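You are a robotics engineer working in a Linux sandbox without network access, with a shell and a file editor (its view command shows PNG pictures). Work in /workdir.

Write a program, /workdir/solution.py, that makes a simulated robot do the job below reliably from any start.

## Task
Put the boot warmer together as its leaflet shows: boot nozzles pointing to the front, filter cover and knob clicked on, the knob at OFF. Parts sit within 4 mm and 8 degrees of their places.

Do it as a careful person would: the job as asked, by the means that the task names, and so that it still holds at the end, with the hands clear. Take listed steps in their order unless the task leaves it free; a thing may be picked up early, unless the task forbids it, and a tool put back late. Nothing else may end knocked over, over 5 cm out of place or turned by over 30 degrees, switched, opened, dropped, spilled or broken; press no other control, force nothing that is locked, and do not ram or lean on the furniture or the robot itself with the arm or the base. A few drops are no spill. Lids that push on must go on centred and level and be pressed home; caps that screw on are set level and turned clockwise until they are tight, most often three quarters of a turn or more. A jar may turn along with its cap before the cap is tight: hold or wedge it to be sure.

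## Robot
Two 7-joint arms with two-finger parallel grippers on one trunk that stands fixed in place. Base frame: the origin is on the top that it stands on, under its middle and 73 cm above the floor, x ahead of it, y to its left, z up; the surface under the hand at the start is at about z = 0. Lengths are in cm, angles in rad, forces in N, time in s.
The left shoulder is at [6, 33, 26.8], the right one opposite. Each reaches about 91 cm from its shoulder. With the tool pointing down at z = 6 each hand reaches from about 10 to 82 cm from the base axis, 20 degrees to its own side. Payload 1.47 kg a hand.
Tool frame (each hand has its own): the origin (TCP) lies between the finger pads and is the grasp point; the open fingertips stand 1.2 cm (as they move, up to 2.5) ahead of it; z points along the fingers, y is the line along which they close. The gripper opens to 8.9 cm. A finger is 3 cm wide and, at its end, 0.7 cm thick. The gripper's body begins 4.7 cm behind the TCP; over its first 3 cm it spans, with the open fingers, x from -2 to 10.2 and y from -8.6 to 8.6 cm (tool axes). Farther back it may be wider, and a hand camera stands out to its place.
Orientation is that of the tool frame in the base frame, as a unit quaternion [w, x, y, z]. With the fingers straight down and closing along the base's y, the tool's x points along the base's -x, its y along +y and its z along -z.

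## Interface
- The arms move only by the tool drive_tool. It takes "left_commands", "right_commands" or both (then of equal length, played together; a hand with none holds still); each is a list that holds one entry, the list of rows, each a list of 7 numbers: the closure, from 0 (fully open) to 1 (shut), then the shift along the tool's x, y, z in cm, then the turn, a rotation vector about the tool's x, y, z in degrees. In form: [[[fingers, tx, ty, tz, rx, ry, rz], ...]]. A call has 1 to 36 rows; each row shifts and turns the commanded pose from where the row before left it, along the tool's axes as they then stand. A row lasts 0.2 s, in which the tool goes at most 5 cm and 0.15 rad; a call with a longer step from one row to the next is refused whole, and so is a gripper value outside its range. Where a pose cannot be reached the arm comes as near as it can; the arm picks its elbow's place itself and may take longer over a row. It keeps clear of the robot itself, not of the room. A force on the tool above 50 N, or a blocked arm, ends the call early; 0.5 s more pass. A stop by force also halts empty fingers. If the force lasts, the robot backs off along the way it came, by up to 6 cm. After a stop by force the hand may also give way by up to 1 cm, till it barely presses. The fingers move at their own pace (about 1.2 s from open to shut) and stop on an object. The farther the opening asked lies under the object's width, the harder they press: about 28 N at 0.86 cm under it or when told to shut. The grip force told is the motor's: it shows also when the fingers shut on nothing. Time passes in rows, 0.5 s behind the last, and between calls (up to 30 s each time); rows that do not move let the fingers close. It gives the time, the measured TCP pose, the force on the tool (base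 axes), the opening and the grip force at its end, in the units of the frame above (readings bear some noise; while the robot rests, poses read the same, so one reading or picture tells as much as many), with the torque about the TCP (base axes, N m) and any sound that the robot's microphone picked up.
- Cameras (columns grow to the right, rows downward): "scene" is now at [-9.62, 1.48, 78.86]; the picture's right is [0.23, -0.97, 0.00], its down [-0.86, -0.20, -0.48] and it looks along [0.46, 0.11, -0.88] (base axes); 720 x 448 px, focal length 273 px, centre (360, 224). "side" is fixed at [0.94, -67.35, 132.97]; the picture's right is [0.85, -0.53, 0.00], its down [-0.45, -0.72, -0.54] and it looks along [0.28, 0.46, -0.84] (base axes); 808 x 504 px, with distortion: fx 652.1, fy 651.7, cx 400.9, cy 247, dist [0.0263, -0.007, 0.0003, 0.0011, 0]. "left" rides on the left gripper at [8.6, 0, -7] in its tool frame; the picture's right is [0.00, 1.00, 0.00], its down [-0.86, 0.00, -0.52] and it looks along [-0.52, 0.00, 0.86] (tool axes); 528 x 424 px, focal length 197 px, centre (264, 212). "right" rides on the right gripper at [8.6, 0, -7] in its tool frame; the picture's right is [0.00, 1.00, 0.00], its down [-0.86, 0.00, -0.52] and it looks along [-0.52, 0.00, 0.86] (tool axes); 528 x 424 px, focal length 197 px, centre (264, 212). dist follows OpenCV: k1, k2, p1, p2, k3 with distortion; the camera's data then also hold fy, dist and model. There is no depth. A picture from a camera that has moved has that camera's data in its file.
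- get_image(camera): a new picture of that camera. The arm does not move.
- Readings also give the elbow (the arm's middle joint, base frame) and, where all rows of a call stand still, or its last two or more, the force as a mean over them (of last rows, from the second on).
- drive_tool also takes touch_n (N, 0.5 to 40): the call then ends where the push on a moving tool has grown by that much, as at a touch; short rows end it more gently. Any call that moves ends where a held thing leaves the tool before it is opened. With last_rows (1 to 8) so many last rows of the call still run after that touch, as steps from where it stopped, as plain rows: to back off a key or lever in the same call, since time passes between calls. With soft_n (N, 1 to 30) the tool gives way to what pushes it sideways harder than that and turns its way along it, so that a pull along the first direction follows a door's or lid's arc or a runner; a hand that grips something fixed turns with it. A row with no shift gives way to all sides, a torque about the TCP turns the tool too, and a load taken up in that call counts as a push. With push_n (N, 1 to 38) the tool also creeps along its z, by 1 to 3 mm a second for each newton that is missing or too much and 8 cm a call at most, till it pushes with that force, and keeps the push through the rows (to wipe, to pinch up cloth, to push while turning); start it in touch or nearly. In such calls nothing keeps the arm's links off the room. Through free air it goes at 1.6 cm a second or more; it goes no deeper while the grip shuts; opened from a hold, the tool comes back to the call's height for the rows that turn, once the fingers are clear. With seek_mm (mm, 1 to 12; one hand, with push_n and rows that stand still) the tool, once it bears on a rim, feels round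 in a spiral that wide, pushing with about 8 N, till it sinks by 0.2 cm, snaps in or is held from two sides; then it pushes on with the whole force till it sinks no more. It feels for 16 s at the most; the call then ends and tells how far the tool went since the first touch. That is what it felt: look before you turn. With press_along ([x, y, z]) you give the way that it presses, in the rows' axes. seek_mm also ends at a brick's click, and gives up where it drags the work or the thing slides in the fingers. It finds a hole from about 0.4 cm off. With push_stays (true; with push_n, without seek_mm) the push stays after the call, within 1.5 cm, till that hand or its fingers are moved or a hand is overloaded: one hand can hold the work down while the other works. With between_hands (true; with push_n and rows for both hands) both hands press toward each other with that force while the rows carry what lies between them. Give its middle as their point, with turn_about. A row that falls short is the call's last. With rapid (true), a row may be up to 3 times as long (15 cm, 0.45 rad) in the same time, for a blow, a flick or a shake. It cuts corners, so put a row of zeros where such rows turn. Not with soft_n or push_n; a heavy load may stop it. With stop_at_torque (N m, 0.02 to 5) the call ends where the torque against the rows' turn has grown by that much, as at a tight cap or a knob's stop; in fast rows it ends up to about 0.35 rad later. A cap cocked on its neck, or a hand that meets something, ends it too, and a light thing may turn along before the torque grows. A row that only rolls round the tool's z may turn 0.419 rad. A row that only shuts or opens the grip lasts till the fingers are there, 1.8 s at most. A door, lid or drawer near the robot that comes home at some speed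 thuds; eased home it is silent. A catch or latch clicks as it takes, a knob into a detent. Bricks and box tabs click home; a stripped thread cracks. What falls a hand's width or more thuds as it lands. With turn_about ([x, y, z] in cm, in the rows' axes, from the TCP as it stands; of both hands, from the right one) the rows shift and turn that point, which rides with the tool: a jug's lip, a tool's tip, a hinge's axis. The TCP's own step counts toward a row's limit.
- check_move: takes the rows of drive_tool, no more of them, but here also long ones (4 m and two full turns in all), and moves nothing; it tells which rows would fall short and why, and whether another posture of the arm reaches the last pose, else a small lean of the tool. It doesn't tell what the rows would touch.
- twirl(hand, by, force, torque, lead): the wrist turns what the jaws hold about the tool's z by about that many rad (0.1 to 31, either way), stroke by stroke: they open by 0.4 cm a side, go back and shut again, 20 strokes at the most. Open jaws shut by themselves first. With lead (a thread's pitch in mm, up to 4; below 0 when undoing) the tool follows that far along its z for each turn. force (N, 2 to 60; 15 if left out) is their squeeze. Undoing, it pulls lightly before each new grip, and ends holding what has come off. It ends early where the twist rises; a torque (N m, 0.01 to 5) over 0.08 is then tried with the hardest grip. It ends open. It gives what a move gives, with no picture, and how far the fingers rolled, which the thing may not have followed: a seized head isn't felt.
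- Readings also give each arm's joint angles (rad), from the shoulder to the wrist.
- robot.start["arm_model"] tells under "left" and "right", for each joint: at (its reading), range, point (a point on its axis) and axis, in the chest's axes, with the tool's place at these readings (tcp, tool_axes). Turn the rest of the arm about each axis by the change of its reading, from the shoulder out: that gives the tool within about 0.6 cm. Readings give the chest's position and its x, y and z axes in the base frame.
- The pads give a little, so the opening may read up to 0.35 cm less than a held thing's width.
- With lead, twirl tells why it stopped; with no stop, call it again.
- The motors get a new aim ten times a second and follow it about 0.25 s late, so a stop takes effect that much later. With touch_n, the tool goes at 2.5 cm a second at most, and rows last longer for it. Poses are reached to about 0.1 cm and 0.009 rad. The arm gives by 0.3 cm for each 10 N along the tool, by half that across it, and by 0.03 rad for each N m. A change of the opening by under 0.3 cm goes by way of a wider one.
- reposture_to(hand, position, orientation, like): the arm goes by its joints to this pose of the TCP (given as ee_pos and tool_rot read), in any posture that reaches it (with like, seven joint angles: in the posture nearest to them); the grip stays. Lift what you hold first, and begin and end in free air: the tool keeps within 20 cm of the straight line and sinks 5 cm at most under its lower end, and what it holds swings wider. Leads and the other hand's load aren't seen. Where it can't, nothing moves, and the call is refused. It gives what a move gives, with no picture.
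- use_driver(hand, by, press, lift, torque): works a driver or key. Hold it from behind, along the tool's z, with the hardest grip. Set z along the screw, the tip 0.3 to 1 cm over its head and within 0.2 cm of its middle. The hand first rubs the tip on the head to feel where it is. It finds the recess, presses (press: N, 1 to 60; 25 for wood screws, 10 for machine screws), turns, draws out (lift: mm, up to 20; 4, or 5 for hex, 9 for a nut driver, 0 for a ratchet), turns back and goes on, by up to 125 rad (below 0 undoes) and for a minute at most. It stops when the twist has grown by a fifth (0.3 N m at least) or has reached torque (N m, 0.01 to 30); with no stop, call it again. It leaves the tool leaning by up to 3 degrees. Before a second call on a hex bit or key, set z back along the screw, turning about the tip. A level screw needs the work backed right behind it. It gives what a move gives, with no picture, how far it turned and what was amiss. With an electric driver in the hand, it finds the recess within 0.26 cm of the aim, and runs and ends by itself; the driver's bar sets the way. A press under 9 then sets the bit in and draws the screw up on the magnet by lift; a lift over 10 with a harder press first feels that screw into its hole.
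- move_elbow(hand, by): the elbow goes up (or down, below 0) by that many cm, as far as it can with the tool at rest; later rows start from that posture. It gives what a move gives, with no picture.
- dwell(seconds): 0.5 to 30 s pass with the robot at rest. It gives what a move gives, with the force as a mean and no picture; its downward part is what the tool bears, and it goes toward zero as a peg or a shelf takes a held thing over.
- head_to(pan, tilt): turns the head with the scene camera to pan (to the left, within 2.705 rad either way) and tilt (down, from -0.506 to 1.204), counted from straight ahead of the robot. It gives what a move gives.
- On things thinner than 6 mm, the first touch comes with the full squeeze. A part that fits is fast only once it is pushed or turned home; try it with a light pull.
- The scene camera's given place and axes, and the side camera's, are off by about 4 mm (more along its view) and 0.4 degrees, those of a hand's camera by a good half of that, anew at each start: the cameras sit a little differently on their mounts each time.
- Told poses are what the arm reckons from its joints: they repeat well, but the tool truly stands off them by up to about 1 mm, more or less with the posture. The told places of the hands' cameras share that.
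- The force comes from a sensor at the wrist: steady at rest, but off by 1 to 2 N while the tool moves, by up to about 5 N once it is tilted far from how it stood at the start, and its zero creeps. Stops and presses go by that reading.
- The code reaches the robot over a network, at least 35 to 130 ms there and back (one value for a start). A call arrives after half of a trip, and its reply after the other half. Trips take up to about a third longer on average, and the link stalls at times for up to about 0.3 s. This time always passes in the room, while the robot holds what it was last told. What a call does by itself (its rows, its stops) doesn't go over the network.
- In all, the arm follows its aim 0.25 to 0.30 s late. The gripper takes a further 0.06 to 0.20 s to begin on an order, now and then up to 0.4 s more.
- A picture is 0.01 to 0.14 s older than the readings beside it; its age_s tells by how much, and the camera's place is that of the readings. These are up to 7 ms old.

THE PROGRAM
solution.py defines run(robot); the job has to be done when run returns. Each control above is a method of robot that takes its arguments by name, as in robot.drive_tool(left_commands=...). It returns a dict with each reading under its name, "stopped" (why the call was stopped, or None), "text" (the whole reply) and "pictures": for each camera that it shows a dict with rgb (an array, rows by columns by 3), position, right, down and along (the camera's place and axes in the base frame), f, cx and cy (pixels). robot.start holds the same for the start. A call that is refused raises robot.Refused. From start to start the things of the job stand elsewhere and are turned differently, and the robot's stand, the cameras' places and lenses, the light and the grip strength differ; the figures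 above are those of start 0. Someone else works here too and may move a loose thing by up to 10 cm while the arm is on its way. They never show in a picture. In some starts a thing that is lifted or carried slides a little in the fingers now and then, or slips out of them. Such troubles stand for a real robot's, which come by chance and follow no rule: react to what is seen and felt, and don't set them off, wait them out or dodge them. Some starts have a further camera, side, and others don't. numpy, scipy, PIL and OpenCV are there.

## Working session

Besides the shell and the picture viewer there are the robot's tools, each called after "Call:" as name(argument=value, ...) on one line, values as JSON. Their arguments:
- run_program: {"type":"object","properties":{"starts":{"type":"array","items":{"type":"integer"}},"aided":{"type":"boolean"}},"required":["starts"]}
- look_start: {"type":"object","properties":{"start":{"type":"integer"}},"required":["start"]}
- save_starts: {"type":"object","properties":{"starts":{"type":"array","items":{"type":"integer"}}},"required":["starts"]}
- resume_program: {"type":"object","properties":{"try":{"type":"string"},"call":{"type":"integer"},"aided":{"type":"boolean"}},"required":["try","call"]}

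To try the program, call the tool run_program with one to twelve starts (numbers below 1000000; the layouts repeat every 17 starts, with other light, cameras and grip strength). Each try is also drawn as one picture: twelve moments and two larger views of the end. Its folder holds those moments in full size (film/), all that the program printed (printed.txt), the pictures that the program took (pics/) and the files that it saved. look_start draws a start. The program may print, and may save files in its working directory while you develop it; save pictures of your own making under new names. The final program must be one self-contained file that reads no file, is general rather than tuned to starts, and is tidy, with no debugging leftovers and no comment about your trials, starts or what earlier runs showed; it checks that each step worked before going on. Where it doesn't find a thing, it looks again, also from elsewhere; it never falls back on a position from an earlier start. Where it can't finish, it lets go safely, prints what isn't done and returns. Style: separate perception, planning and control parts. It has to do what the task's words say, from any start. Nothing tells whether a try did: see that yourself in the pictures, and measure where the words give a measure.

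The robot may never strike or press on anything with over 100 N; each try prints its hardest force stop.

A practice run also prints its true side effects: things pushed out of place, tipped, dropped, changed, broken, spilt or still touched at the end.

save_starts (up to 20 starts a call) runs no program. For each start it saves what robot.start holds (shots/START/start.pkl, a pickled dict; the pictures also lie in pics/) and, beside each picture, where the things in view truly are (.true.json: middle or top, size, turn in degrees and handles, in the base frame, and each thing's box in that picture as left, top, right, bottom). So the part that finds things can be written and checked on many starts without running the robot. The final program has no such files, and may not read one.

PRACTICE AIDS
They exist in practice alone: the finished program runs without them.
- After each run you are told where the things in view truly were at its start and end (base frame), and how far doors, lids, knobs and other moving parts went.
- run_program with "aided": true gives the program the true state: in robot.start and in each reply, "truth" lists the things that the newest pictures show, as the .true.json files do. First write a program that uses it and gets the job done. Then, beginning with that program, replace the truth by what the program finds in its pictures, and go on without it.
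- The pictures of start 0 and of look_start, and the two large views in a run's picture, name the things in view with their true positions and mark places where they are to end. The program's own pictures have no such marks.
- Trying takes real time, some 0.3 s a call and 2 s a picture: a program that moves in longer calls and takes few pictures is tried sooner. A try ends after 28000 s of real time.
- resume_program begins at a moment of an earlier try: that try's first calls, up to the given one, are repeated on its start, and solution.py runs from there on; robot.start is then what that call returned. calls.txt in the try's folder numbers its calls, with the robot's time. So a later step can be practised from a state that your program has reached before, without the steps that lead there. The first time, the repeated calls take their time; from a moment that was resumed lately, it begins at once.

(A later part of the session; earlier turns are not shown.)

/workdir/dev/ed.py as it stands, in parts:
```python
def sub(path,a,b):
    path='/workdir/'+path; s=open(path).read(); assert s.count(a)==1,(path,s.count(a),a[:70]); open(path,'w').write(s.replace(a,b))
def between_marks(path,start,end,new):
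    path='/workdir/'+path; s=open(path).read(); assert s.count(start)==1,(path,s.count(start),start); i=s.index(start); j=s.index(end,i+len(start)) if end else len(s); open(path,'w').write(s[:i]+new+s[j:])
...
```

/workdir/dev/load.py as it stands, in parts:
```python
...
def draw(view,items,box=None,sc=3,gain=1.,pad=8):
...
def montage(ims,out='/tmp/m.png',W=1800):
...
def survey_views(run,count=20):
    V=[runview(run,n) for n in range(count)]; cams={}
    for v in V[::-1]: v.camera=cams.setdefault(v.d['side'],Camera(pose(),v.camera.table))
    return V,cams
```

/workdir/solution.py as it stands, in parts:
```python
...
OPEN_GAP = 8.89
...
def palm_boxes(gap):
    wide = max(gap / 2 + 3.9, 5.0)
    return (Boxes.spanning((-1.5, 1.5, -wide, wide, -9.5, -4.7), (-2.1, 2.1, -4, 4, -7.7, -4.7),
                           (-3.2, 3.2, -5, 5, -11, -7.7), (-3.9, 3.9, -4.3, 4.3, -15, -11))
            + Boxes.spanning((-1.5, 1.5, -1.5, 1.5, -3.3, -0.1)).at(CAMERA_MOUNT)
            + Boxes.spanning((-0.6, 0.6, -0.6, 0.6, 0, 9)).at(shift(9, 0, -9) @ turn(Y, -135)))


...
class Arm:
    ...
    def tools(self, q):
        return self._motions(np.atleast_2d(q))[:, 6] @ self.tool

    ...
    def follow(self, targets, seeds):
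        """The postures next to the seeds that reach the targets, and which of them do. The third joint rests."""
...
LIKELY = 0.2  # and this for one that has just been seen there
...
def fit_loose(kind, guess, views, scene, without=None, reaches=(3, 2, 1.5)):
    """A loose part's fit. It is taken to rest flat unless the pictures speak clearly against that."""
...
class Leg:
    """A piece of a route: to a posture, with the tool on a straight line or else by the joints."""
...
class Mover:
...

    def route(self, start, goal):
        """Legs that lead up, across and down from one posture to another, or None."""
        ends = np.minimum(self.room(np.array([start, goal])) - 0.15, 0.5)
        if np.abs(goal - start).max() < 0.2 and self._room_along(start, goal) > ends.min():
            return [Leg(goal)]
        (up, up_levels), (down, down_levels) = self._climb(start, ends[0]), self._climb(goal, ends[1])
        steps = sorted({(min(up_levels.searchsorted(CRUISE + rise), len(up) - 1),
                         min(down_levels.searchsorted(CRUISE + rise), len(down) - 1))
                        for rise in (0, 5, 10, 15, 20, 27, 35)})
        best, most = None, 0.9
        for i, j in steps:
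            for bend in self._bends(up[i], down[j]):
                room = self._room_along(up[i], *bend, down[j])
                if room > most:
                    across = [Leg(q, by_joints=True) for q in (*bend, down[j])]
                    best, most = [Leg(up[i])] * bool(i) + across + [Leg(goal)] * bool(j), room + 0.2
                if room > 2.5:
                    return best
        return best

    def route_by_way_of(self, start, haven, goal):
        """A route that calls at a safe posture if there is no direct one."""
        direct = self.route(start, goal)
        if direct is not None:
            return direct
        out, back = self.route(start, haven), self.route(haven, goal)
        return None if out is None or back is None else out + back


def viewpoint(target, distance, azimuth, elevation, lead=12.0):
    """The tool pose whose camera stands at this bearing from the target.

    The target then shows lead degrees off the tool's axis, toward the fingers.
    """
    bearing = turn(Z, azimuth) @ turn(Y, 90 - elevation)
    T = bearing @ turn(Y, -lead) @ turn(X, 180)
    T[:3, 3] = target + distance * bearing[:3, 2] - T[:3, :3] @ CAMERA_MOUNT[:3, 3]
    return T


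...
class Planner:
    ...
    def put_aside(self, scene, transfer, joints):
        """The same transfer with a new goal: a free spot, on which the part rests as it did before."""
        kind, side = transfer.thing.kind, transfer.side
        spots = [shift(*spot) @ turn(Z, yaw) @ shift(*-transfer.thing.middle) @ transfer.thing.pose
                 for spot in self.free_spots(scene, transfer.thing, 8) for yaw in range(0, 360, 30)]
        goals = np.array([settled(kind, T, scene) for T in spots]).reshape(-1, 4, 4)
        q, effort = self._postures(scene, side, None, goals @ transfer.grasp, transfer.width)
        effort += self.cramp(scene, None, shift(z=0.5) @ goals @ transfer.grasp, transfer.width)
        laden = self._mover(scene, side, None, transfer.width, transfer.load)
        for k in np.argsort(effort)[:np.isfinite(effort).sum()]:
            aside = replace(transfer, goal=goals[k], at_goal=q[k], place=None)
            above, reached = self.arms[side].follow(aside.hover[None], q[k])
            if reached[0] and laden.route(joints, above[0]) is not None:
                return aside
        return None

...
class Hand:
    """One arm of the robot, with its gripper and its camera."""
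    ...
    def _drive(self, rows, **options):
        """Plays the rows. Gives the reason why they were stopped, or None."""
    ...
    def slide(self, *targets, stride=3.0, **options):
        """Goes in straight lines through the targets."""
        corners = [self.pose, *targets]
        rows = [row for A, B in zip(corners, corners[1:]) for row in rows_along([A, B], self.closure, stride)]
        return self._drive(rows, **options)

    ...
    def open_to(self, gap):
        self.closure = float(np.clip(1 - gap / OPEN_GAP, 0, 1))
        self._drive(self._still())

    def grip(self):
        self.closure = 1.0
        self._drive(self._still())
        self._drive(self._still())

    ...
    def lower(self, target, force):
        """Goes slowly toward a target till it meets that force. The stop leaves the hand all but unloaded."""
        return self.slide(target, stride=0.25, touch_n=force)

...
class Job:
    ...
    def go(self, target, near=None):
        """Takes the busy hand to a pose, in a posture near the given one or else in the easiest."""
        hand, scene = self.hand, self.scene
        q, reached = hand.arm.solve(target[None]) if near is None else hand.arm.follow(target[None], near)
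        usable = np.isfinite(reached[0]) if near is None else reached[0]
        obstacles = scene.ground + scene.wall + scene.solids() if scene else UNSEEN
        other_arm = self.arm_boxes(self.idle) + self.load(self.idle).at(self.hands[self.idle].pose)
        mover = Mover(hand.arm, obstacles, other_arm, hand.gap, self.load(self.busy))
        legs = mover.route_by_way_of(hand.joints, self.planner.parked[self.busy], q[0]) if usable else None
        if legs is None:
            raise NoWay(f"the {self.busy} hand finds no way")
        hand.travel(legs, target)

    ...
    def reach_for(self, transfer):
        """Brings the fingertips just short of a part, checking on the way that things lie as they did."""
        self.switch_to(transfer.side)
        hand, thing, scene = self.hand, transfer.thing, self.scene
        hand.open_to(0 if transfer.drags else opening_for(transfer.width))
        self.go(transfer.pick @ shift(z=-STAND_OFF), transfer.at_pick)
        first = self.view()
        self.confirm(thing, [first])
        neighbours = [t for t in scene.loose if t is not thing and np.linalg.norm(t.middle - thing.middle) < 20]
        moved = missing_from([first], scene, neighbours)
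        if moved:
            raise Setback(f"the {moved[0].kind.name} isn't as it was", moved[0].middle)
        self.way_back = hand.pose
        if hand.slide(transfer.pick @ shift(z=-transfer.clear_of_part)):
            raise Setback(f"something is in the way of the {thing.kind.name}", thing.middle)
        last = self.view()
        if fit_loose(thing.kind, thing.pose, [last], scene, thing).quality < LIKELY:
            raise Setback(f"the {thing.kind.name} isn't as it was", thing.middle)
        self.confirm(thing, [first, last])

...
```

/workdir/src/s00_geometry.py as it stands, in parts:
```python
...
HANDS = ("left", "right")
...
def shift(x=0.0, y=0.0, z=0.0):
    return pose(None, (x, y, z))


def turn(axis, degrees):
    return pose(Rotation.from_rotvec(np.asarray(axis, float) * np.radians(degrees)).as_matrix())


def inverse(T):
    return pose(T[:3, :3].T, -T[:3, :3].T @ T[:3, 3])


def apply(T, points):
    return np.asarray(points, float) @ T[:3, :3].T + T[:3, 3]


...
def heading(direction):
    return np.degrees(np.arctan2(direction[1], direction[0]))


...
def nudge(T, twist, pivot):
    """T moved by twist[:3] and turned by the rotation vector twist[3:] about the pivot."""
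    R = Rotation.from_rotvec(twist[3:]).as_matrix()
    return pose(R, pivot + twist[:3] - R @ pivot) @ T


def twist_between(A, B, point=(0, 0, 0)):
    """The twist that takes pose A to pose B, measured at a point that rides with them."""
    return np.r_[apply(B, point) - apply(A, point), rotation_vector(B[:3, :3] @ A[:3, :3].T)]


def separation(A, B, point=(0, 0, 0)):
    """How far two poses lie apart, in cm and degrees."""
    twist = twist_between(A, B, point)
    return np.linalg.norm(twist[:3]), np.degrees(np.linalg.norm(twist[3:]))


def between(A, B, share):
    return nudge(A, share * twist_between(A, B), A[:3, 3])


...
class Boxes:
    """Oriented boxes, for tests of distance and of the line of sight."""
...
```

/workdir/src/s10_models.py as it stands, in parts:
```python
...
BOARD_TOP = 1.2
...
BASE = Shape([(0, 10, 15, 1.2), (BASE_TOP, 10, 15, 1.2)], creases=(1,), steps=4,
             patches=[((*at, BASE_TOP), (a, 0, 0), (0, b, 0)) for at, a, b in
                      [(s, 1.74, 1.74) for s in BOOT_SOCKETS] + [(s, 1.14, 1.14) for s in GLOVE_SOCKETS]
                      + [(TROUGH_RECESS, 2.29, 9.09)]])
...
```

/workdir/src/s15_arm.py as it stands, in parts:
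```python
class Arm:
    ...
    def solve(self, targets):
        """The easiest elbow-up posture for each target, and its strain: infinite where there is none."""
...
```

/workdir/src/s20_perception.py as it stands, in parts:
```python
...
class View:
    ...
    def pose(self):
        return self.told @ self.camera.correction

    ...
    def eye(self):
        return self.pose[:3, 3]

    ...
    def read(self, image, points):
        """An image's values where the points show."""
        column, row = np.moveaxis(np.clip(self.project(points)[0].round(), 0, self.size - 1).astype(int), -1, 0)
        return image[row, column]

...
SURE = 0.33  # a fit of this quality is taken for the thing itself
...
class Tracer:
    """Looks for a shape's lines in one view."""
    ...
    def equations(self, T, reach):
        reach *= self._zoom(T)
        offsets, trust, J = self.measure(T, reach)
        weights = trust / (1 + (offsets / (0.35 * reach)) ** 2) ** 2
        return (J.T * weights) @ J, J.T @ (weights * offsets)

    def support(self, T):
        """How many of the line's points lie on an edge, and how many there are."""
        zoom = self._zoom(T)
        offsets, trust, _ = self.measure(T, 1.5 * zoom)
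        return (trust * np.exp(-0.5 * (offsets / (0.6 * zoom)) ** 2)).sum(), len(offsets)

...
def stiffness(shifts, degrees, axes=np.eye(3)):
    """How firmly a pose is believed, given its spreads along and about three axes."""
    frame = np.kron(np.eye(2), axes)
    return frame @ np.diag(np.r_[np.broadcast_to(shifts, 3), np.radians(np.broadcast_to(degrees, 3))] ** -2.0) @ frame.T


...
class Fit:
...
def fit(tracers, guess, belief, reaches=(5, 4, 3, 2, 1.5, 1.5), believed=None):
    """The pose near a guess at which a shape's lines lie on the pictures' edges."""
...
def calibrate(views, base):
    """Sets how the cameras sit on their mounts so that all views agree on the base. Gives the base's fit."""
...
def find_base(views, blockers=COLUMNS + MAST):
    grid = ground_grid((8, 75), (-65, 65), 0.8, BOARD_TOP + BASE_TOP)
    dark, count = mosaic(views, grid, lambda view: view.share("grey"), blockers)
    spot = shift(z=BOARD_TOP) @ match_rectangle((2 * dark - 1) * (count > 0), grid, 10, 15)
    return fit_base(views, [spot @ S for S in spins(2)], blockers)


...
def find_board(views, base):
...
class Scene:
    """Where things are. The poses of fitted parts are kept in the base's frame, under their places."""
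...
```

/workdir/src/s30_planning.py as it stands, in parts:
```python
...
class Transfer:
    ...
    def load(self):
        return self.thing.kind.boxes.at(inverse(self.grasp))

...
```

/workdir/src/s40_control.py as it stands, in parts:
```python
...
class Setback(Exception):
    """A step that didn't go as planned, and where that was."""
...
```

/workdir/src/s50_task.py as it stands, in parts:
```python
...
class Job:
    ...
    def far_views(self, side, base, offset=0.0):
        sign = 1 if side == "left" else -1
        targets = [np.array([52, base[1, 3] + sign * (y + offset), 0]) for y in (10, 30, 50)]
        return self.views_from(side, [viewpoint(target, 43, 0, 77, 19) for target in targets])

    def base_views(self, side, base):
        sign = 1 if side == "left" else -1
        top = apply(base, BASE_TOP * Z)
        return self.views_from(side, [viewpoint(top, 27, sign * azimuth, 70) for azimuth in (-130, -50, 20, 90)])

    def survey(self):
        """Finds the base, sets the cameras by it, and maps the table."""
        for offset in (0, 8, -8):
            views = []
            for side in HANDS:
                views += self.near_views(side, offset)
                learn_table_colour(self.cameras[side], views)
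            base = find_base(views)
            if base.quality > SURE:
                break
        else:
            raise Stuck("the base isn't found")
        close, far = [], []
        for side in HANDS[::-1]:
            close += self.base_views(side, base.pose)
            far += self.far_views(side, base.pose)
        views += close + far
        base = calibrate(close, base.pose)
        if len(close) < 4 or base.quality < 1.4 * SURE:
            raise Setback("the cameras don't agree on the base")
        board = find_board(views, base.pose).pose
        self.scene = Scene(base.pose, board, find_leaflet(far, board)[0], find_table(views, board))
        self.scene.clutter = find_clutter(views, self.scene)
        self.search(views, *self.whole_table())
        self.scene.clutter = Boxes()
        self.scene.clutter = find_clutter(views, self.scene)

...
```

```bash
cd /workdir && grep -h calibrated runs/015_*/log.txt; cat dev/t_calib.py; grep -n "  base v" runs/015_start45/log.txt | cut -c1-110 | head -40
```

```text
  calibrated q 0.79 [34.47  2.03  1.19]
  calibrated q 0.87 [34.42 -7.98  1.2 ]
  calibrated q 0.73 [34.33  2.03  1.19]
  calibrated q 0.74 [34.35 12.    1.2 ]
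  calibrated q 0.77 [34.5   2.08  1.22]
  calibrated q 0.76 [34.45  1.96  1.18]
  calibrated q 0.83 [34.4   2.03  1.18]
  calibrated q 0.87 [34.47 -3.    1.16]
  calibrated q 0.87 [34.4  11.94  1.18]
  calibrated q 0.66 [34.49  2.06  1.21]
  calibrated q 0.86 [ 34.4  -18.04   1.21]
  calibrated q 0.85 [34.45 -7.97  1.22]
exec(open('/workdir/dev/load.py').read())
rng=np.random.default_rng(1)
for run in sys.argv[1:]:
    V,cams=survey_views(run); told=[v.told for v in V]; out=[]
    y=[t['centre'][1] for v in V for t in v.d['truth'] if t['name']=='boot warmer base'][0]
    for trial in range(3):
        for c in cams.values(): c.correction=pose()
        e={h:nudge(pose(),np.r_[rng.normal(0,0.2,3),np.radians(rng.normal(0,0.3,3))]*(trial>0),np.zeros(3)) for h in HANDS}
        for v,T in zip(V,told): v.told=T@e[v.d['side']]
        b=find_base(V[:6]); t=time.time(); c=calibrate(V[6:10]+V[13:17],b.pose)
        out.append(f"{b.quality:.2f} {b.pose[:2,3]-(34.4,y)} {heading(b.pose[:3,0]):.0f} -> {c.quality:.2f} {c.pose[:2,3]-(34.4,y)}")
    print(run[9:],' | '.join(out),round(time.time()-t,1),flush=True)
25:  base v22 q 0.88 n 481 at [34.47  2.06  1.24] 0.04 [[34.4, 2.0, 5.3]]
31:  base v23 q 0.84 n 681 at [34.48  2.08  1.19] 0.04 [[34.4, 2.0, 5.3]]
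40:  base v26 q 0.80 n 366 at [34.21  2.18  1.23] 0.06 [[34.4, 2.0, 5.3]]
47:  base v27 q 0.82 n 344 at [34.18  2.13  1.24] 0.09 [[34.4, 2.0, 5.3]]
54:  base v29,30,31 q 0.63 n 326 at [34.45  2.2   1.22] 0.08 []
65:  base v34,35,36 q 0.57 n 492 at [34.38  2.29  1.17] 0.40 []
76:  base v39,40,41 q 0.64 n 326 at [34.44  2.3   1.17] 0.22 []
87:  base v44,45,46 q 0.67 n 399 at [34.36  2.29  1.16] -0.01 []
100:  base v49 q 0.88 n 539 at [34.47  1.99  1.23] 0.08 [[34.4, 2.0, 5.3]]
102:  base v50 q 0.89 n 549 at [34.47  2.01  1.24] 0.08 [[34.4, 2.0, 5.3]]
104:  base v51,52 q 0.68 n 942 at [34.47  2.    1.24] 0.10 [[34.4, 2.0, 5.3]]
110:  base v53 q 0.91 n 496 at [34.49  2.01  1.23] 0.08 [[34.4, 2.0, 5.3]]
119:  base v56 q 0.85 n 321 at [34.19  2.08  1.25] 0.24 [[34.4, 2.0, 5.3]]
121:  base v57 q 0.82 n 299 at [34.19  2.09  1.29] 0.26 [[34.4, 2.0, 5.3]]
123:  base v58,59 q 0.76 n 655 at [34.27  2.12  1.17] 0.25 [[34.4, 2.0, 5.3]]
131:  base v60 q 0.86 n 352 at [34.16  2.09  1.21] 0.21 [[34.4, 2.0, 5.3]]
140:  base v63 q 0.80 n 367 at [34.43  2.02  1.22] 0.16 [[34.4, 2.0, 5.3]]
146:  base v64 q 0.84 n 294 at [34.41  2.04  1.21] 0.10 [[34.4, 2.0, 5.3]]
156:  base v67 q 0.80 n 171 at [34.41  2.    1.21] 0.10 [[34.4, 2.0, 5.3]]
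162:  base v68 q 0.82 n 165 at [34.42  2.02  1.21] 0.09 [[34.4, 2.0, 5.3]]
171:  base v71 q 0.78 n 268 at [34.42  2.04  1.2 ] 0.12 [[34.4, 2.0, 5.3]]
178:  base v72 q 0.77 n 235 at [34.43  2.05  1.2 ] 0.19 [[34.4, 2.0, 5.3]]
187:  base v75 q 0.79 n 104 at [34.1   2.12  1.21] 0.12 [[34.4, 2.0, 5.3]]
196:  base v76 q 0.67 n 114 at [34.31  2.09  1.2 ] -0.96 [[34.4, 2.0, 5.3]]
199:  base v77,78,79 q 0.57 n 572 at [34.31  1.88  1.17] 0.18 [[34.4, 2.0, 5.3]]
208:  base v82 q 0.74 n 184 at [34.36  2.1   1.17] 0.12 [[34.4, 2.0, 5.3]]
215:  base v83 q 0.76 n 173 at [34.32  2.08  1.18] 0.16 [[34.4, 2.0, 5.3]]
224:  base v86 q 0.84 n 188 at [34.42  2.    1.18] 0.11 [[34.4, 2.0, 5.3]]
231:  base v87 q 0.79 n 157 at [34.46  1.99  1.18] 0.11 [[34.4, 2.0, 5.3]]
240:  base v90 q 0.76 n 212 at [34.4   2.05  1.19] -0.14 [[34.4, 2.0, 5.3]]
246:  base v91 q 0.69 n 189 at [34.44  2.09  1.19] 0.14 [[34.4, 2.0, 5.3]]
255:  base v94 q 0.71 n 212 at [34.41  2.01  1.19] 0.19 [[34.4, 2.0, 5.3]]
261:  base v95 q 0.76 n 166 at [34.41  2.05  1.18] 0.18 [[34.4, 2.0, 5.3]]
270:  base v98 q 0.79 n 166 at [34.51  2.08  1.19] 0.11 [[34.4, 2.0, 5.3]]
277:  base v99 q 0.75 n 136 at [34.58  2.08  1.19] 0.35 [[34.4, 2.0, 5.3]]
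282:  base v100,101,102 q 0.50 n 161 at [34.34  1.95  1.18] 0.17 []
300:  base v110 q 0.73 n 163 at [34.42  2.05  1.18] 0.20 [[34.4, 2.0, 5.3]]
303:  base v111 q 0.79 n 153 at [34.43  2.03  1.18] 0.21 [[34.4, 2.0, 5.3]]
310:  base v112 q 0.77 n 129 at [34.43  2.04  1.19] 0.25 [[34.4, 2.0, 5.3]]
314:  base v113,114,115,116 q 0.75 n 481 at [34.53  2.11  1.2 ] 0.27 [[34.4, 2.0, 5.3]]
```

```bash
cd /workdir && cat > /tmp/a.py <<'EOF'
exec(open('/workdir/dev/load.py').read())
run='015_start45'
V,cams=survey_views(run)
b=find_base(V[:6]); close=V[6:10]+V[13:17]
c=calibrate(close,b.pose)
print(c.quality,c.pose[:3,3])
for h in HANDS: t=twist_between(pose(),cams[h].correction); print(h,t[:3],np.degrees(t[3:]))
for v in close:
    tr=Tracer(BASE,v,Boxes()); s=tr.support(c.pose); f=fit([tr],c.pose,stiffness((.3,.3,.3),(.05,.05,1.5)))
    print(v.n,v.d['side'],round(s[0]/s[1],2),s[1],f.pose[:3,3].round(2),round(f.quality,2))
montage([draw(v,[(BASE,c.pose,Boxes())],None,1.6,1.3) for v in close])
EOF
python /tmp/a.py
```

```text
0.6596765211901963 [34.49  2.06  1.21]
left [ 0.19  0.08 -0.03] [-0.06 -0.02  0.08]
right [-0.13 -0.06  0.17] [ 0.02  0.03 -0.09]
6 right 0.26 462 [34.1   2.02  1.18] 0.86
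7 right 0.13 456 [34.3   2.22  1.19] 0.84
8 right 0.87 470 [34.5   2.06  1.21] 0.85
9 right 0.48 421 [34.43  1.83  1.16] 0.85
13 left 0.93 457 [34.5   2.07  1.23] 0.92
14 left 0.9 456 [34.49  2.05  1.19] 0.89
15 left 0.89 466 [34.49  2.08  1.2 ] 0.89
16 left 0.84 419 [34.5   2.09  1.24] 0.84
```

View /tmp/m.png

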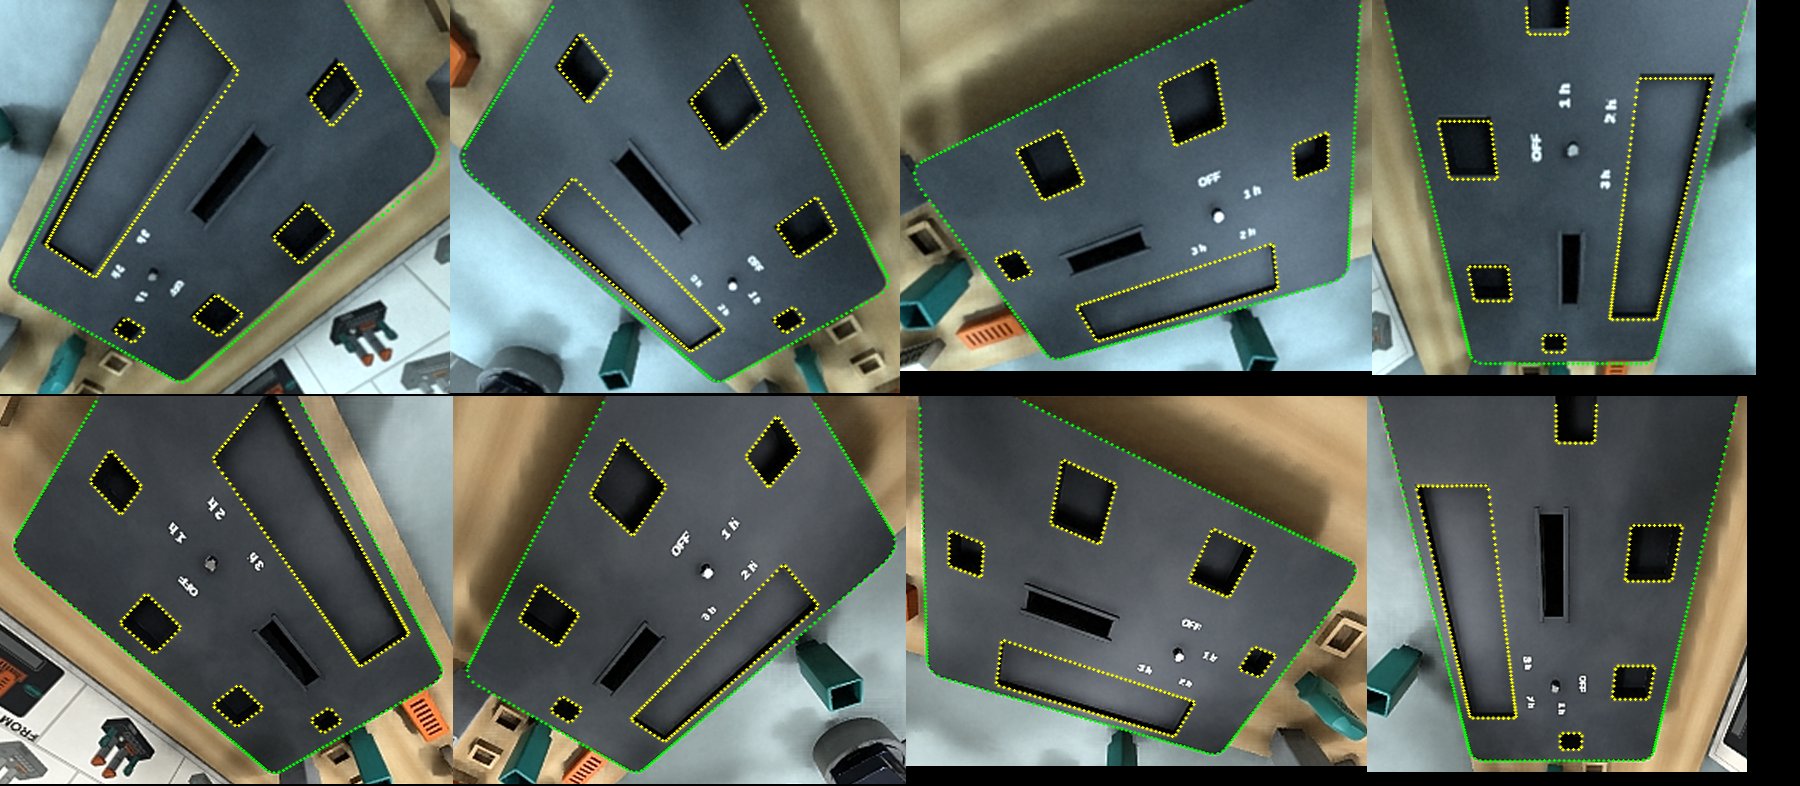

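```bash
cd /workdir && cp -r src /tmp/src_015 && cat dev/ed.py && sed -n 1,93p src/s00_geometry.py
```

```text
def sub(path,a,b):
    path='/workdir/'+path; s=open(path).read(); assert s.count(a)==1,(path,s.count(a),a[:70]); open(path,'w').write(s.replace(a,b))
def between_marks(path,start,end,new):
    path='/workdir/'+path; s=open(path).read(); assert s.count(start)==1,(path,s.count(start),start); i=s.index(start); j=s.index(end,i+len(start)) if end else len(s); open(path,'w').write(s[:i]+new+s[j:])
M,A,P,L,C,T='src/s10_models.py','src/s15_arm.py','src/s20_perception.py','src/s30_planning.py','src/s40_control.py','src/s50_task.py'
"""Puts the boot warmer together in the order of its leaflet.

The file has five parts: geometry and models, perception, planning, control, and the job itself.
Lengths are in cm and forces in N. A pose is a 4 x 4 matrix in the robot's base frame.
"""
import contextlib
import itertools
from collections import Counter
from dataclasses import dataclass, field, replace
from functools import cache, cached_property

import cv2
import numpy as np
from scipy import ndimage
from scipy.spatial import ConvexHull
from scipy.spatial.transform import Rotation

# ======================================================================================
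# Geometry
# ======================================================================================

X, Y, Z = np.eye(3)
HANDS = ("left", "right")


def pose(rotation=None, position=(0, 0, 0)):
    T = np.eye(4)
    if rotation is not None:
        T[:3, :3] = rotation
    T[:3, 3] = position
    return T


def shift(x=0.0, y=0.0, z=0.0):
    return pose(None, (x, y, z))


def turn(axis, degrees):
    return pose(Rotation.from_rotvec(np.asarray(axis, float) * np.radians(degrees)).as_matrix())


def inverse(T):
    return pose(T[:3, :3].T, -T[:3, :3].T @ T[:3, 3])


def apply(T, points):
    return np.asarray(points, float) @ T[:3, :3].T + T[:3, 3]


def unit(v):
    return v / (np.linalg.norm(v, axis=-1, keepdims=True) + 1e-12)


def heading(direction):
    return np.degrees(np.arctan2(direction[1], direction[0]))


def rotation_vector(R):
    return Rotation.from_matrix(R).as_rotvec()


def nudge(T, twist, pivot):
    """T moved by twist[:3] and turned by the rotation vector twist[3:] about the pivot."""
    R = Rotation.from_rotvec(twist[3:]).as_matrix()
    return pose(R, pivot + twist[:3] - R @ pivot) @ T


def twist_between(A, B, point=(0, 0, 0)):
    """The twist that takes pose A to pose B, measured at a point that rides with them."""
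    return np.r_[apply(B, point) - apply(A, point), rotation_vector(B[:3, :3] @ A[:3, :3].T)]


def separation(A, B, point=(0, 0, 0)):
    """How far two poses lie apart, in cm and degrees."""
    twist = twist_between(A, B, point)
    return np.linalg.norm(twist[:3]), np.degrees(np.linalg.norm(twist[3:]))


def between(A, B, share):
    return nudge(A, share * twist_between(A, B), A[:3, 3])


def aligned(T, direction, target, pivot):
    """T turned about a point of its own by the least angle that lays one of its directions on the target."""
    now = T[:3, :3] @ direction
    axis = np.cross(now, target)
    angle = np.arctan2(np.linalg.norm(axis), now @ target)
    return nudge(T, np.r_[0, 0, 0, unit(axis) * angle], apply(T, pivot))


DOWN = turn(Y, 180)
```

```bash
cd /workdir && cat > /tmp/e.py <<'EOF'
exec(open('/workdir/dev/ed.py').read())
between_marks(P,'def calibrate(views, base):','# ---- The base, the board and the room','''def calibrate(views, base):
    """Sets how the cameras sit on their mounts so that all views agree on the base. Gives the base's fit."""
    cameras = list(dict.fromkeys(view.camera for view in views))
    for camera in cameras:
        camera.correction = pose()
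    tracers = [Tracer(BASE, view, Boxes(), "grey") for view in views]
    sightings = {}
    for tracer in tracers:
        found = max((fit([tracer], base @ shift(x, y), stiffness((1, 1, 0.3), (0.3, 0.3, 2)))
                     for x, y in itertools.product((-0.7, 0, 0.7), repeat=2)), key=lambda found: found.merit)
        if found.quality > 1.5 * SURE:
            sightings[tracer] = inverse(tracer.view.pose) @ found.pose
    for _ in range(4):
        base = adjust(sightings, cameras, base)
    return Fit(base, *np.sum([tracer.support(base) for tracer in tracers], 0))


def adjust(sightings, cameras, base):
    """Moves the base and the cameras together, so that the base comes to lie where each view by itself has it."""
    size, pivot = 6 + 6 * len(cameras), apply(base, BASE.middle)
    A, b = np.zeros((size, size)), np.zeros(size)
    A[:6, :6] = stiffness((5, 5, 0.03), (0.05, 0.05, 10))
    b[:6] = A[:6, :6] @ twist_between(base, shift(*base[:2, 3], BOARD_TOP) @ turn(Z, heading(base[:3, 0])), BASE.middle)
    slots = {camera: slice(6 * k, 6 * k + 6) for k, camera in enumerate(cameras, 1)}
    for camera, own in slots.items():
        A[own, own] = stiffness(0.1, 0.12)
        b[own] = A[own, own] @ twist_between(camera.correction, pose())
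    for tracer, sighting in sightings.items():
        view, own = tracer.view, slots[tracer.view.camera]
        R, seen = view.pose[:3, :3], view.pose @ sighting
        M = np.zeros((6, size))
        M[:, :6], M[:, own] = np.eye(6), -np.kron(np.eye(2), R)
        M[:3, own.start + 3:own.stop] = -np.cross(R.T, pivot - view.eye).T
        A_view, b_view = tracer.equations(seen, 1.5)
        A, b = A + M.T @ A_view @ M, b + M.T @ (b_view + A_view @ twist_between(base, seen, BASE.middle))
    twists = np.linalg.solve(A, b).reshape(-1, 6)
    for camera, twist in zip(cameras, twists[1:]):
        camera.correction = camera.correction @ nudge(pose(), twist, np.zeros(3))
    return nudge(base, twists[0], pivot)


''')
EOF
python /tmp/e.py; ls runs | grep -c 015_; (OMP_NUM_THREADS=1 python dev/t_calib.py 015_start45 015_start36 015_start37 015_start38 015_start40 015_start34 > /tmp/c1.txt 2>&1 &  OMP_NUM_THREADS=1 python dev/t_calib.py 015_start35 015_start41 015_start42 015_start43 015_start46 015_start49 > /tmp/c2.txt 2>&1; wait); cat /tmp/c1.txt /tmp/c2.txt
```

```text
12
45 0.49 [0.15 0.26] -0 -> 0.55 [-0.    0.03] | 0.41 [0.53 0.35] 0 -> 0.55 [-0.    0.02] | 0.46 [0.61 0.81] 0 -> 0.60 [0.07 0.04] 2.0
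36 0.43 [-0.02  0.02] 0 -> 0.73 [-0.07  0.02] | 0.43 [ 0.13 -0.04] 0 -> 0.73 [-0.07  0.02] | 0.41 [-0.03 -0.26] 0 -> 0.73 [-0.07  0.02] 1.8
37 0.73 [0.01 0.17] -0 -> 0.74 [-0.04 -0.01] | 0.56 [-0.08 -0.16] -0 -> 0.74 [-0.04 -0.01] | 0.42 [0.06 0.33] -0 -> 0.74 [-0.03 -0.01] 2.3
38 0.55 [-0.05 -0.08] 0 -> 0.77 [0.1  0.07] | 0.37 [0.34 0.22] -0 -> 0.77 [0.09 0.07] | 0.49 [-0.19  0.08] 0 -> 0.77 [0.09 0.07] 1.4
40 0.60 [0.14 0.01] 0 -> 0.76 [ 0.05 -0.03] | 0.50 [ 0.34 -0.12] 0 -> 0.76 [ 0.05 -0.03] | 0.51 [0.03 0.12] -0 -> 0.76 [ 0.05 -0.03] 1.3
34 0.60 [0.01 0.15] -0 -> 0.79 [0.07 0.02] | 0.53 [ 0.12 -0.15] 0 -> 0.79 [0.07 0.02] | 0.42 [0.43 0.4 ] -0 -> 0.79 [0.07 0.02] 1.9
35 0.52 [-0.18 -0.02] 0 -> 0.87 [0.02 0.03] | 0.42 [ 0.48 -0.26] -0 -> 0.87 [0.02 0.02] | 0.49 [ 1.09 -0.8 ] -0 -> 0.84 [0.04 0.03] 1.4
41 0.57 [-0.01 -0.16] -0 -> 0.84 [0.   0.03] | 0.53 [-0.32 -0.36] 0 -> 0.84 [0.   0.04] | 0.59 [-0.15 -0.19] 0 -> 0.84 [-0.    0.03] 2.0
42 0.74 [0.19 0.14] -0 -> 0.87 [ 0.08 -0.01] | 0.57 [ 0.1  -0.14] 0 -> 0.87 [ 0.08 -0.01] | 0.50 [0.33 0.26] 0 -> 0.87 [ 0.08 -0.  ] 1.4
43 0.55 [0.54 0.05] 0 -> 0.87 [ 0.   -0.05] | 0.37 [-0.43  0.17] 0 -> 0.86 [ 0.   -0.06] | 0.60 [0.36 0.29] 0 -> 0.87 [ 0.   -0.05] 2.0
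46 0.72 [-0.13 -0.34] 0 -> 0.86 [ 0.   -0.04] | 0.48 [-0.08 -0.57] 0 -> 0.85 [ 0.   -0.04] | 0.61 [-0.41 -0.29] 0 -> 0.86 [ 0.   -0.04] 1.8
49 0.65 [-0.11 -0.  ] 0 -> 0.85 [0.05 0.03] | 0.51 [ 0.05 -0.08] 0 -> 0.85 [0.05 0.03] | 0.48 [-0.11  0.03] 0 -> 0.85 [0.05 0.03] 1.8
```

```bash
cd /workdir && cat > /tmp/a.py <<'EOF'
exec(open('/workdir/dev/load.py').read())
for run in sys.argv[1:]:
    V,cams=survey_views(run)
    y=[t['centre'][1] for v in V for t in v.d['truth'] if t['name']=='boot warmer base'][0]
    true=shift(34.43,y,1.2); print(run)
    for v in V[6:10]+V[13:17]:
        tr=Tracer(BASE,v,Boxes(),'grey')
        f=max((fit([tr], true @ shift(x, y), stiffness((1, 1, 0.5), (0.5, 0.5, 2))) for x, y in itertools.product((-0.7, 0, 0.7), repeat=2)), key=lambda found: found.merit)
        t=twist_between(true,f.pose,(0,0,7)); R=v.pose[:3,:3]
        print(v.n,v.d['side'],round(f.quality,2),'world',t[:3],np.degrees(t[3:]),'cam',R.T@t[:3],np.degrees(R.T@t[3:]),'q',v.d['joints'])
EOF
python /tmp/a.py 015_start45 015_start36; ls runs/015_start45/pics | head -8; cat runs/015_start45/pics/$(ls runs/015_start45/pics | grep json | sed -n 12p)
```

```text
015_start45
6 right 0.89 world [-0.25  0.16  0.16] [-0.28  0.25 -0.07] cam [-0.09 -0.12 -0.31] [-0.05 -0.34 -0.18] q [ 0.95 -0.05 -0.    1.96 -0.14  1.28 -1.28]
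7 right 0.85 world [0.   0.19 0.16] [-0.16  0.08 -0.05] cam [-0.12 -0.01 -0.22] [-0.17 -0.    0.07] q [0.89 0.03 0.   1.84 0.01 1.41 0.02]
8 right 0.85 world [ 0.08 -0.08  0.19] [-0.06  0.02 -0.02] cam [ 0.05  0.04 -0.21] [0.   0.04 0.06] q [ 0.83 -0.04  0.    1.94  0.13  1.3   1.14]
9 right 0.86 world [-0.14 -0.22  0.14] [-0.08 -0.12 -0.02] cam [ 0.14 -0.08 -0.25] [ 0.08 -0.11 -0.06] q [ 0.76 -0.15  0.08  2.1   0.12  1.1   2.37]
13 left 0.92 world [ 0.16 -0.11 -0.06] [ 0.05 -0.05  0.13] cam [-0.2  -0.02  0.06] [-0.07  0.07 -0.11] q [ 0.85 -0.18  0.04  2.09 -0.14  1.26 -1.33]
14 left 0.89 world [ 0.25  0.11 -0.09] [ 0.03 -0.1   0.16] cam [-0.26 -0.11  0.02] [ 0.04  0.02 -0.18] q [ 0.73 -0.09  0.09  1.97  0.    1.4  -0.05]
15 left 0.89 world [ 0.06  0.29 -0.08] [-0.03 -0.21  0.14] cam [-0.25 -0.17 -0.04] [ 0.19  0.17 -0.05] q [ 0.73 -0.15  0.03  2.06  0.13  1.3   1.07]
16 left 0.85 world [-0.14  0.17 -0.04] [ 0.02 -0.27  0.1 ] cam [-0.14 -0.16 -0.07] [0.02 0.27 0.09] q [ 0.8  -0.27 -0.02  2.2   0.1   1.11  2.31]
015_start36
6 right 0.9 world [-0.03  0.17 -0.27] [0.06 0.09 0.21] cam [ 0.09 -0.29  0.11] [ 0.1   0.11 -0.18] q [ 0.95 -0.07  0.    1.97 -0.14  1.27 -1.28]
7 right 0.84 world [-0.01  0.07 -0.27] [-0.1  -0.19  0.22] cam [-0.06 -0.21  0.18] [ 0.04  0.3  -0.04] q [ 0.88  0.02  0.01  1.85 -0.    1.41  0.02]
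8 right 0.86 world [-0.08 -0.03 -0.27] [-0.18 -0.06  0.16] cam [ 0.06 -0.12  0.25] [ 0.11  0.22 -0.03] q [ 0.82 -0.06  0.01  1.96  0.14  1.3   1.14]
9 right 0.87 world [-0.14  0.04 -0.29] [-0.1  -0.08  0.23] cam [ 0.14 -0.15  0.24] [ 0.1   0.08 -0.23] q [ 0.86 -0.17 -0.01  2.11  0.1   1.1   2.38]
13 left 0.84 world [ 0.11 -0.05  0.02] [0.06 0.18 0.13] cam [-0.12  0.04  0.  ] [0.07 0.22 0.01] q [ 0.86 -0.18  0.04  2.09 -0.14  1.26 -1.33]
14 left 0.79 world [-0.09  0.19  0.07] [-0.11  0.17  0.19] cam [-0.06  0.2   0.08] [-0.03  0.28 -0.02] q [ 0.74 -0.08  0.09  1.97  0.    1.4  -0.05]
15 left 0.81 world [-0.35  0.12  0.04] [-0.22  0.19  0.08] cam [-0.24  0.25  0.15] [-0.26  0.16  0.03] q [ 0.65 -0.15  0.11  2.05  0.15  1.3   1.07]
16 left 0.78 world [-0.32 -0.18  0.08] [-0.23 -0.1   0.1 ] cam [-0.32  0.19  0.05] [-0.23  0.14 -0.02] q [ 0.82 -0.26 -0.03  2.2   0.1   1.11  2.32]
000_left.json
000_left.png
000_right.json
000_right.png
000_scene.json
000_scene.png
000_side.json
000_side.png
{"position": [40.53, 9.38, 33.44], "right": [0.7627, -0.6468, -0.0032], "down": [-0.499, -0.5916, 0.6333], "along": [-0.4115, -0.4815, -0.7739], "f": 197.1, "cx": 264.0, "cy": 212.0, "age_s": 0.053}
```

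```bash
cd /workdir && cat > /tmp/e.py <<'EOF'
exec(open('/workdir/dev/ed.py').read())
between_marks(P,'def calibrate(views, base):','# ---- The base, the board and the room','''def calibrate(camera, views, base):
    """Sets how a camera sits on its mount so that its views agree on the base. Gives the base's fit."""
    camera.correction = pose()
    tracers = [Tracer(BASE, view, Boxes(), "grey") for view in views]
    sightings = {}
    for tracer in tracers:
        found = max((fit([tracer], base @ shift(x, y), stiffness((1, 1, 0.3), (0.3, 0.3, 2)))
                     for x, y in itertools.product((-0.7, 0, 0.7), repeat=2)), key=lambda found: found.merit)
        if found.quality > 1.5 * SURE:
            sightings[tracer] = inverse(tracer.view.pose) @ found.pose
    if len(sightings) < 3:
        return Fit(base, 0, 0)
    for _ in range(4):
        base = adjust(camera, sightings, base)
    return Fit(base, *np.sum([tracer.support(base) for tracer in sightings], 0))


def adjust(camera, sightings, base):
    """Moves the base and the camera together, so that the base comes to lie where each view by itself has it."""
    pivot, level = apply(base, BASE.middle), shift(*base[:2, 3], BOARD_TOP) @ turn(Z, heading(base[:3, 0]))
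    A = block_diag(stiffness((5, 5, 0.03), (0.05, 0.05, 10)), stiffness(0.1, 0.12))
    b = A @ np.r_[twist_between(base, level, BASE.middle), twist_between(camera.correction, pose())]
    for tracer, sighting in sightings.items():
        R, seen = tracer.view.pose[:3, :3], tracer.view.pose @ sighting
        M = np.c_[np.eye(6), -np.kron(np.eye(2), R)]
        M[:3, 9:] = -np.cross(R.T, pivot - tracer.view.eye).T
        A_view, b_view = tracer.equations(seen, 1.5)
        A, b = A + M.T @ A_view @ M, b + M.T @ (b_view + A_view @ twist_between(base, seen, BASE.middle))
    of_base, of_camera = np.linalg.solve(A, b).reshape(2, 6)
    camera.correction = camera.correction @ nudge(pose(), of_camera, np.zeros(3))
    return nudge(base, of_base, pivot)


''')
sub('src/s00_geometry.py','from scipy.spatial import ConvexHull','from scipy.linalg import block_diag\nfrom scipy.spatial import ConvexHull')
between_marks(T,'        close, far = [], []','        board = find_board','''        far, bases = [], []
        for side in HANDS[::-1]:
            close = self.base_views(side, base.pose)
            bases.append(calibrate(self.cameras[side], close, base.pose))
            if bases[-1].quality < 1.4 * SURE:
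                raise Setback(f"the {side} camera's views don't agree on the base")
            far += self.far_views(side, base.pose)
            views += close
        views += far
        if separation(bases[0].pose, bases[1].pose)[0] > 0.6:
            raise Setback("the cameras don't agree on the base")
        base = between(bases[0].pose, bases[1].pose, 0.5)
''')
sub(T,'''        board = find_board(views, base.pose).pose
        self.scene = Scene(base.pose, board,''','''        board = find_board(views, base).pose
        self.scene = Scene(base, board,''')
EOF
python /tmp/e.py; cat > dev/t_calib.py <<'EOF'
exec(open('/workdir/dev/load.py').read())
rng=np.random.default_rng(1)
for run in sys.argv[1:]:
    V,cams=survey_views(run); told=[v.told for v in V]; out=[]
    y=[t['centre'][1] for v in V for t in v.d['truth'] if t['name']=='boot warmer base'][0]
    for trial in range(2):
        for c in cams.values(): c.correction=pose()
        e={h:nudge(pose(),np.r_[rng.normal(0,0.2,3),np.radians(rng.normal(0,0.3,3))]*(trial>0),np.zeros(3)) for h in HANDS}
        for v,T in zip(V,told): v.told=T@e[v.d['side']]
        b=find_base(V[:6]); t=time.time(); r=calibrate(cams['right'],V[6:10],b.pose); l=calibrate(cams['left'],V[13:17],b.pose)
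        out.append(f"{b.quality:.2f} -> r {r.quality:.2f} {r.pose[:3,3]-(34.4,y,1.2)} l {l.quality:.2f} {l.pose[:3,3]-(34.4,y,1.2)}")
    print(run[9:],' | '.join(out),round(time.time()-t,1),flush=True)
EOF
(OMP_NUM_THREADS=1 python dev/t_calib.py 015_start45 015_start36 015_start37 015_start38 015_start40 015_start34 > /tmp/c1.txt 2>&1 &  OMP_NUM_THREADS=1 python dev/t_calib.py 015_start35 015_start41 015_start42 015_start43 015_start46 015_start49 > /tmp/c2.txt 2>&1; wait); cat /tmp/c1.txt /tmp/c2.txt
```

```text
45 0.49 -> r 0.86 [-0.1  -0.01  0.01] l 0.89 [ 0.1   0.07 -0.01] | 0.41 -> r 0.86 [-0.1  -0.02  0.01] l 0.89 [ 0.1   0.07 -0.  ] 1.9
36 0.43 -> r 0.86 [-0.04  0.07 -0.02] l 0.80 [-0.11 -0.04  0.  ] | 0.55 -> r 0.86 [-0.04  0.07 -0.03] l 0.80 [-0.11 -0.04 -0.02] 1.8
37 0.73 -> r 0.89 [-0.09  0.01 -0.  ] l 0.83 [ 0.02 -0.03  0.01] | 0.76 -> r 0.89 [-0.09  0.01  0.02] l 0.83 [ 0.02 -0.03  0.02] 1.7
38 0.55 -> r 0.78 [0.11 0.02 0.  ] l 0.86 [0.09 0.11 0.01] | 0.57 -> r 0.77 [0.11 0.02 0.01] l 0.86 [0.09 0.11 0.03] 1.8
40 0.60 -> r 0.87 [ 0.01  0.03 -0.02] l 0.89 [ 0.09 -0.08 -0.01] | 0.47 -> r 0.87 [ 0.01  0.03 -0.01] l 0.89 [ 0.09 -0.08 -0.  ] 1.4
34 0.60 -> r 0.81 [ 0.1  -0.01  0.01] l 0.90 [ 0.04  0.05 -0.01] | 0.56 -> r 0.81 [ 0.1  -0.01  0.01] l 0.90 [ 0.04  0.05 -0.01] 1.5
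35 0.52 -> r 0.88 [0.01 0.01 0.02] l 0.88 [ 0.03  0.04 -0.01] | 0.42 -> r 0.88 [0.01 0.01 0.02] l 0.88 [ 0.03  0.04 -0.01] 1.8
41 0.57 -> r 0.86 [ 0.    0.04 -0.03] l 0.81 [-0.    0.02  0.01] | 0.52 -> r 0.86 [ 0.    0.04 -0.04] l 0.82 [-0.    0.03 -0.01] 1.8
42 0.74 -> r 0.87 [ 0.09  0.   -0.02] l 0.90 [ 0.06 -0.01 -0.02] | 0.57 -> r 0.87 [0.09 0.   0.01] l 0.90 [ 0.06 -0.01 -0.  ] 1.7
43 0.55 -> r 0.90 [ 0.01 -0.09 -0.02] l 0.89 [-0.01 -0.02  0.  ] | 0.39 -> r 0.90 [ 0.01 -0.09 -0.02] l 0.89 [-0.01 -0.02  0.02] 1.9
46 0.72 -> r 0.86 [-0.02 -0.02 -0.01] l 0.91 [ 0.02 -0.06  0.02] | 0.50 -> r 0.86 [-0.01 -0.02  0.  ] l 0.91 [ 0.02 -0.06  0.03] 1.9
49 0.65 -> r 0.87 [ 0.05 -0.    0.01] l 0.88 [0.04 0.06 0.01] | 0.54 -> r 0.87 [0.06 0.   0.01] l 0.88 [0.04 0.06 0.02] 1.6
```

```bash
cd /workdir && cat > /tmp/e.py <<'EOF'
exec(open('/workdir/dev/ed.py').read())
# routes
sub(L,'''    def route(self, start, goal):
        """Legs that lead up, across and down from one posture to another, or None."""''','''    def route(self, start, goal, least=0.9):
        """Legs that lead up, across and down from one posture to another with at least so much room, or None."""''')
sub(L,'best, most = None, 0.9','best, most = None, least')
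between_marks(L,'    def route_by_way_of(','def viewpoint(','''    def _sidesteps(self, q):
        """Short, straight legs out of a tight spot, the one that ends with the most room first."""
        T, least, ends = self.arm.tools(q)[0], min(self.room(q[None])[0] - 0.15, 0.5), []
        for azimuth, elevation in itertools.product(range(0, 360, 45), (10, 45)):
            way = apply(turn(Z, azimuth) @ turn(Y, -elevation), X)
            path, reached = self.arm.follow(np.array([shift(*distance * way) @ T for distance in range(1, 13)]), q)
            room = self.room(path)
            count = np.cumprod(reached & (room > least)).sum()
            if count > 3:
                ends.append((room[count - 1], Leg(path[count - 1])))
        yield from ([leg] for _, leg in sorted(ends, key=lambda end: -end[0])[:3])

    def any_route(self, start, haven, goal):
        """A route that, failing a direct one, calls at a safe posture, sidesteps first, or makes do with less room."""
        for least in (0.9, 0.5):
            onward = cache(lambda: self.route(haven, goal, least))
            for lead in itertools.chain([[]], self._sidesteps(start)):
                here = lead[-1].posture if lead else start
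                direct = self.route(here, goal, least)
                if direct:
                    return lead + direct
                out = onward() and self.route(here, haven, least)
                if out:
                    return lead + out + onward()
        return None


''')
sub(T,'mover.route_by_way_of(','mover.any_route(')
sub(L,'if reached[0] and laden.route(joints, above[0]) is not None:','if reached[0] and laden.any_route(joints, self.parked[side], above[0]):')
sub(L,'for k in np.argsort(effort)[:np.isfinite(effort).sum()]:\n            aside','for k in np.argsort(effort)[:min(np.isfinite(effort).sum(), 30)]:\n            aside')
# hand model
sub(M,'(-2.1, 2.1, -4, 4, -7.7, -4.7),','(-2.1, 2.1, -5.4, 5.4, -7.7, -4.7),')
# a hidden part can't be judged
sub(T,'''        if fit_loose(thing.kind, thing.pose, [last], scene, thing).quality < LIKELY:
''','''        found = fit_loose(thing.kind, thing.pose, [last], scene, thing)
        if found.points > 20 and found.quality < LIKELY:
''')
EOF
python /tmp/e.py
cat src/s00*.py src/s10*.py src/s15*.py src/s20*.py src/s30*.py src/s40*.py > solution.py; cat >> solution.py <<'EOF'

def run(robot):
    h = Hand(robot, "right"); h.closure = 1.0; home = h.pose.copy(); rng = np.random.default_rng(0); out = {}
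    def release(v):
        if v == 1: h.open_to(2.6)
        if v == 2:
            gaps = np.linspace(2.1, 3.3, 7)
            h._drive([[1 - g / OPEN_GAP, 0, 0, 0.004 * (-1) ** k, 0, 0, 0] for k, g in enumerate(gaps)])
        h.open_to(4.4)
    c = h.catches; release(0); print('first', h.catches - c)
    for k in range(45):
        v = k % 3
        h.slide(shift(0, 0, 0.0) @ home); h.grip()
        h.slide(shift(z=0.9) @ home, stride=0.5)
        off = shift(*rng.normal(0, 0.07, 2))
        h.slide(off @ shift(z=0.9) @ home)
        c = h.catches
        h.lower(off @ shift(z=-0.6) @ home, 5); h.lower(off @ shift(z=-0.9) @ home, 10)
        snapped = h.catches - c; c = h.catches; f = h.force.copy()
        release(v)
        out.setdefault(v, []).append(f'{snapped}/{h.catches - c}')
    for v in out: print(v, ' '.join(out[v]))
EOF
```

```text
(no output)
```

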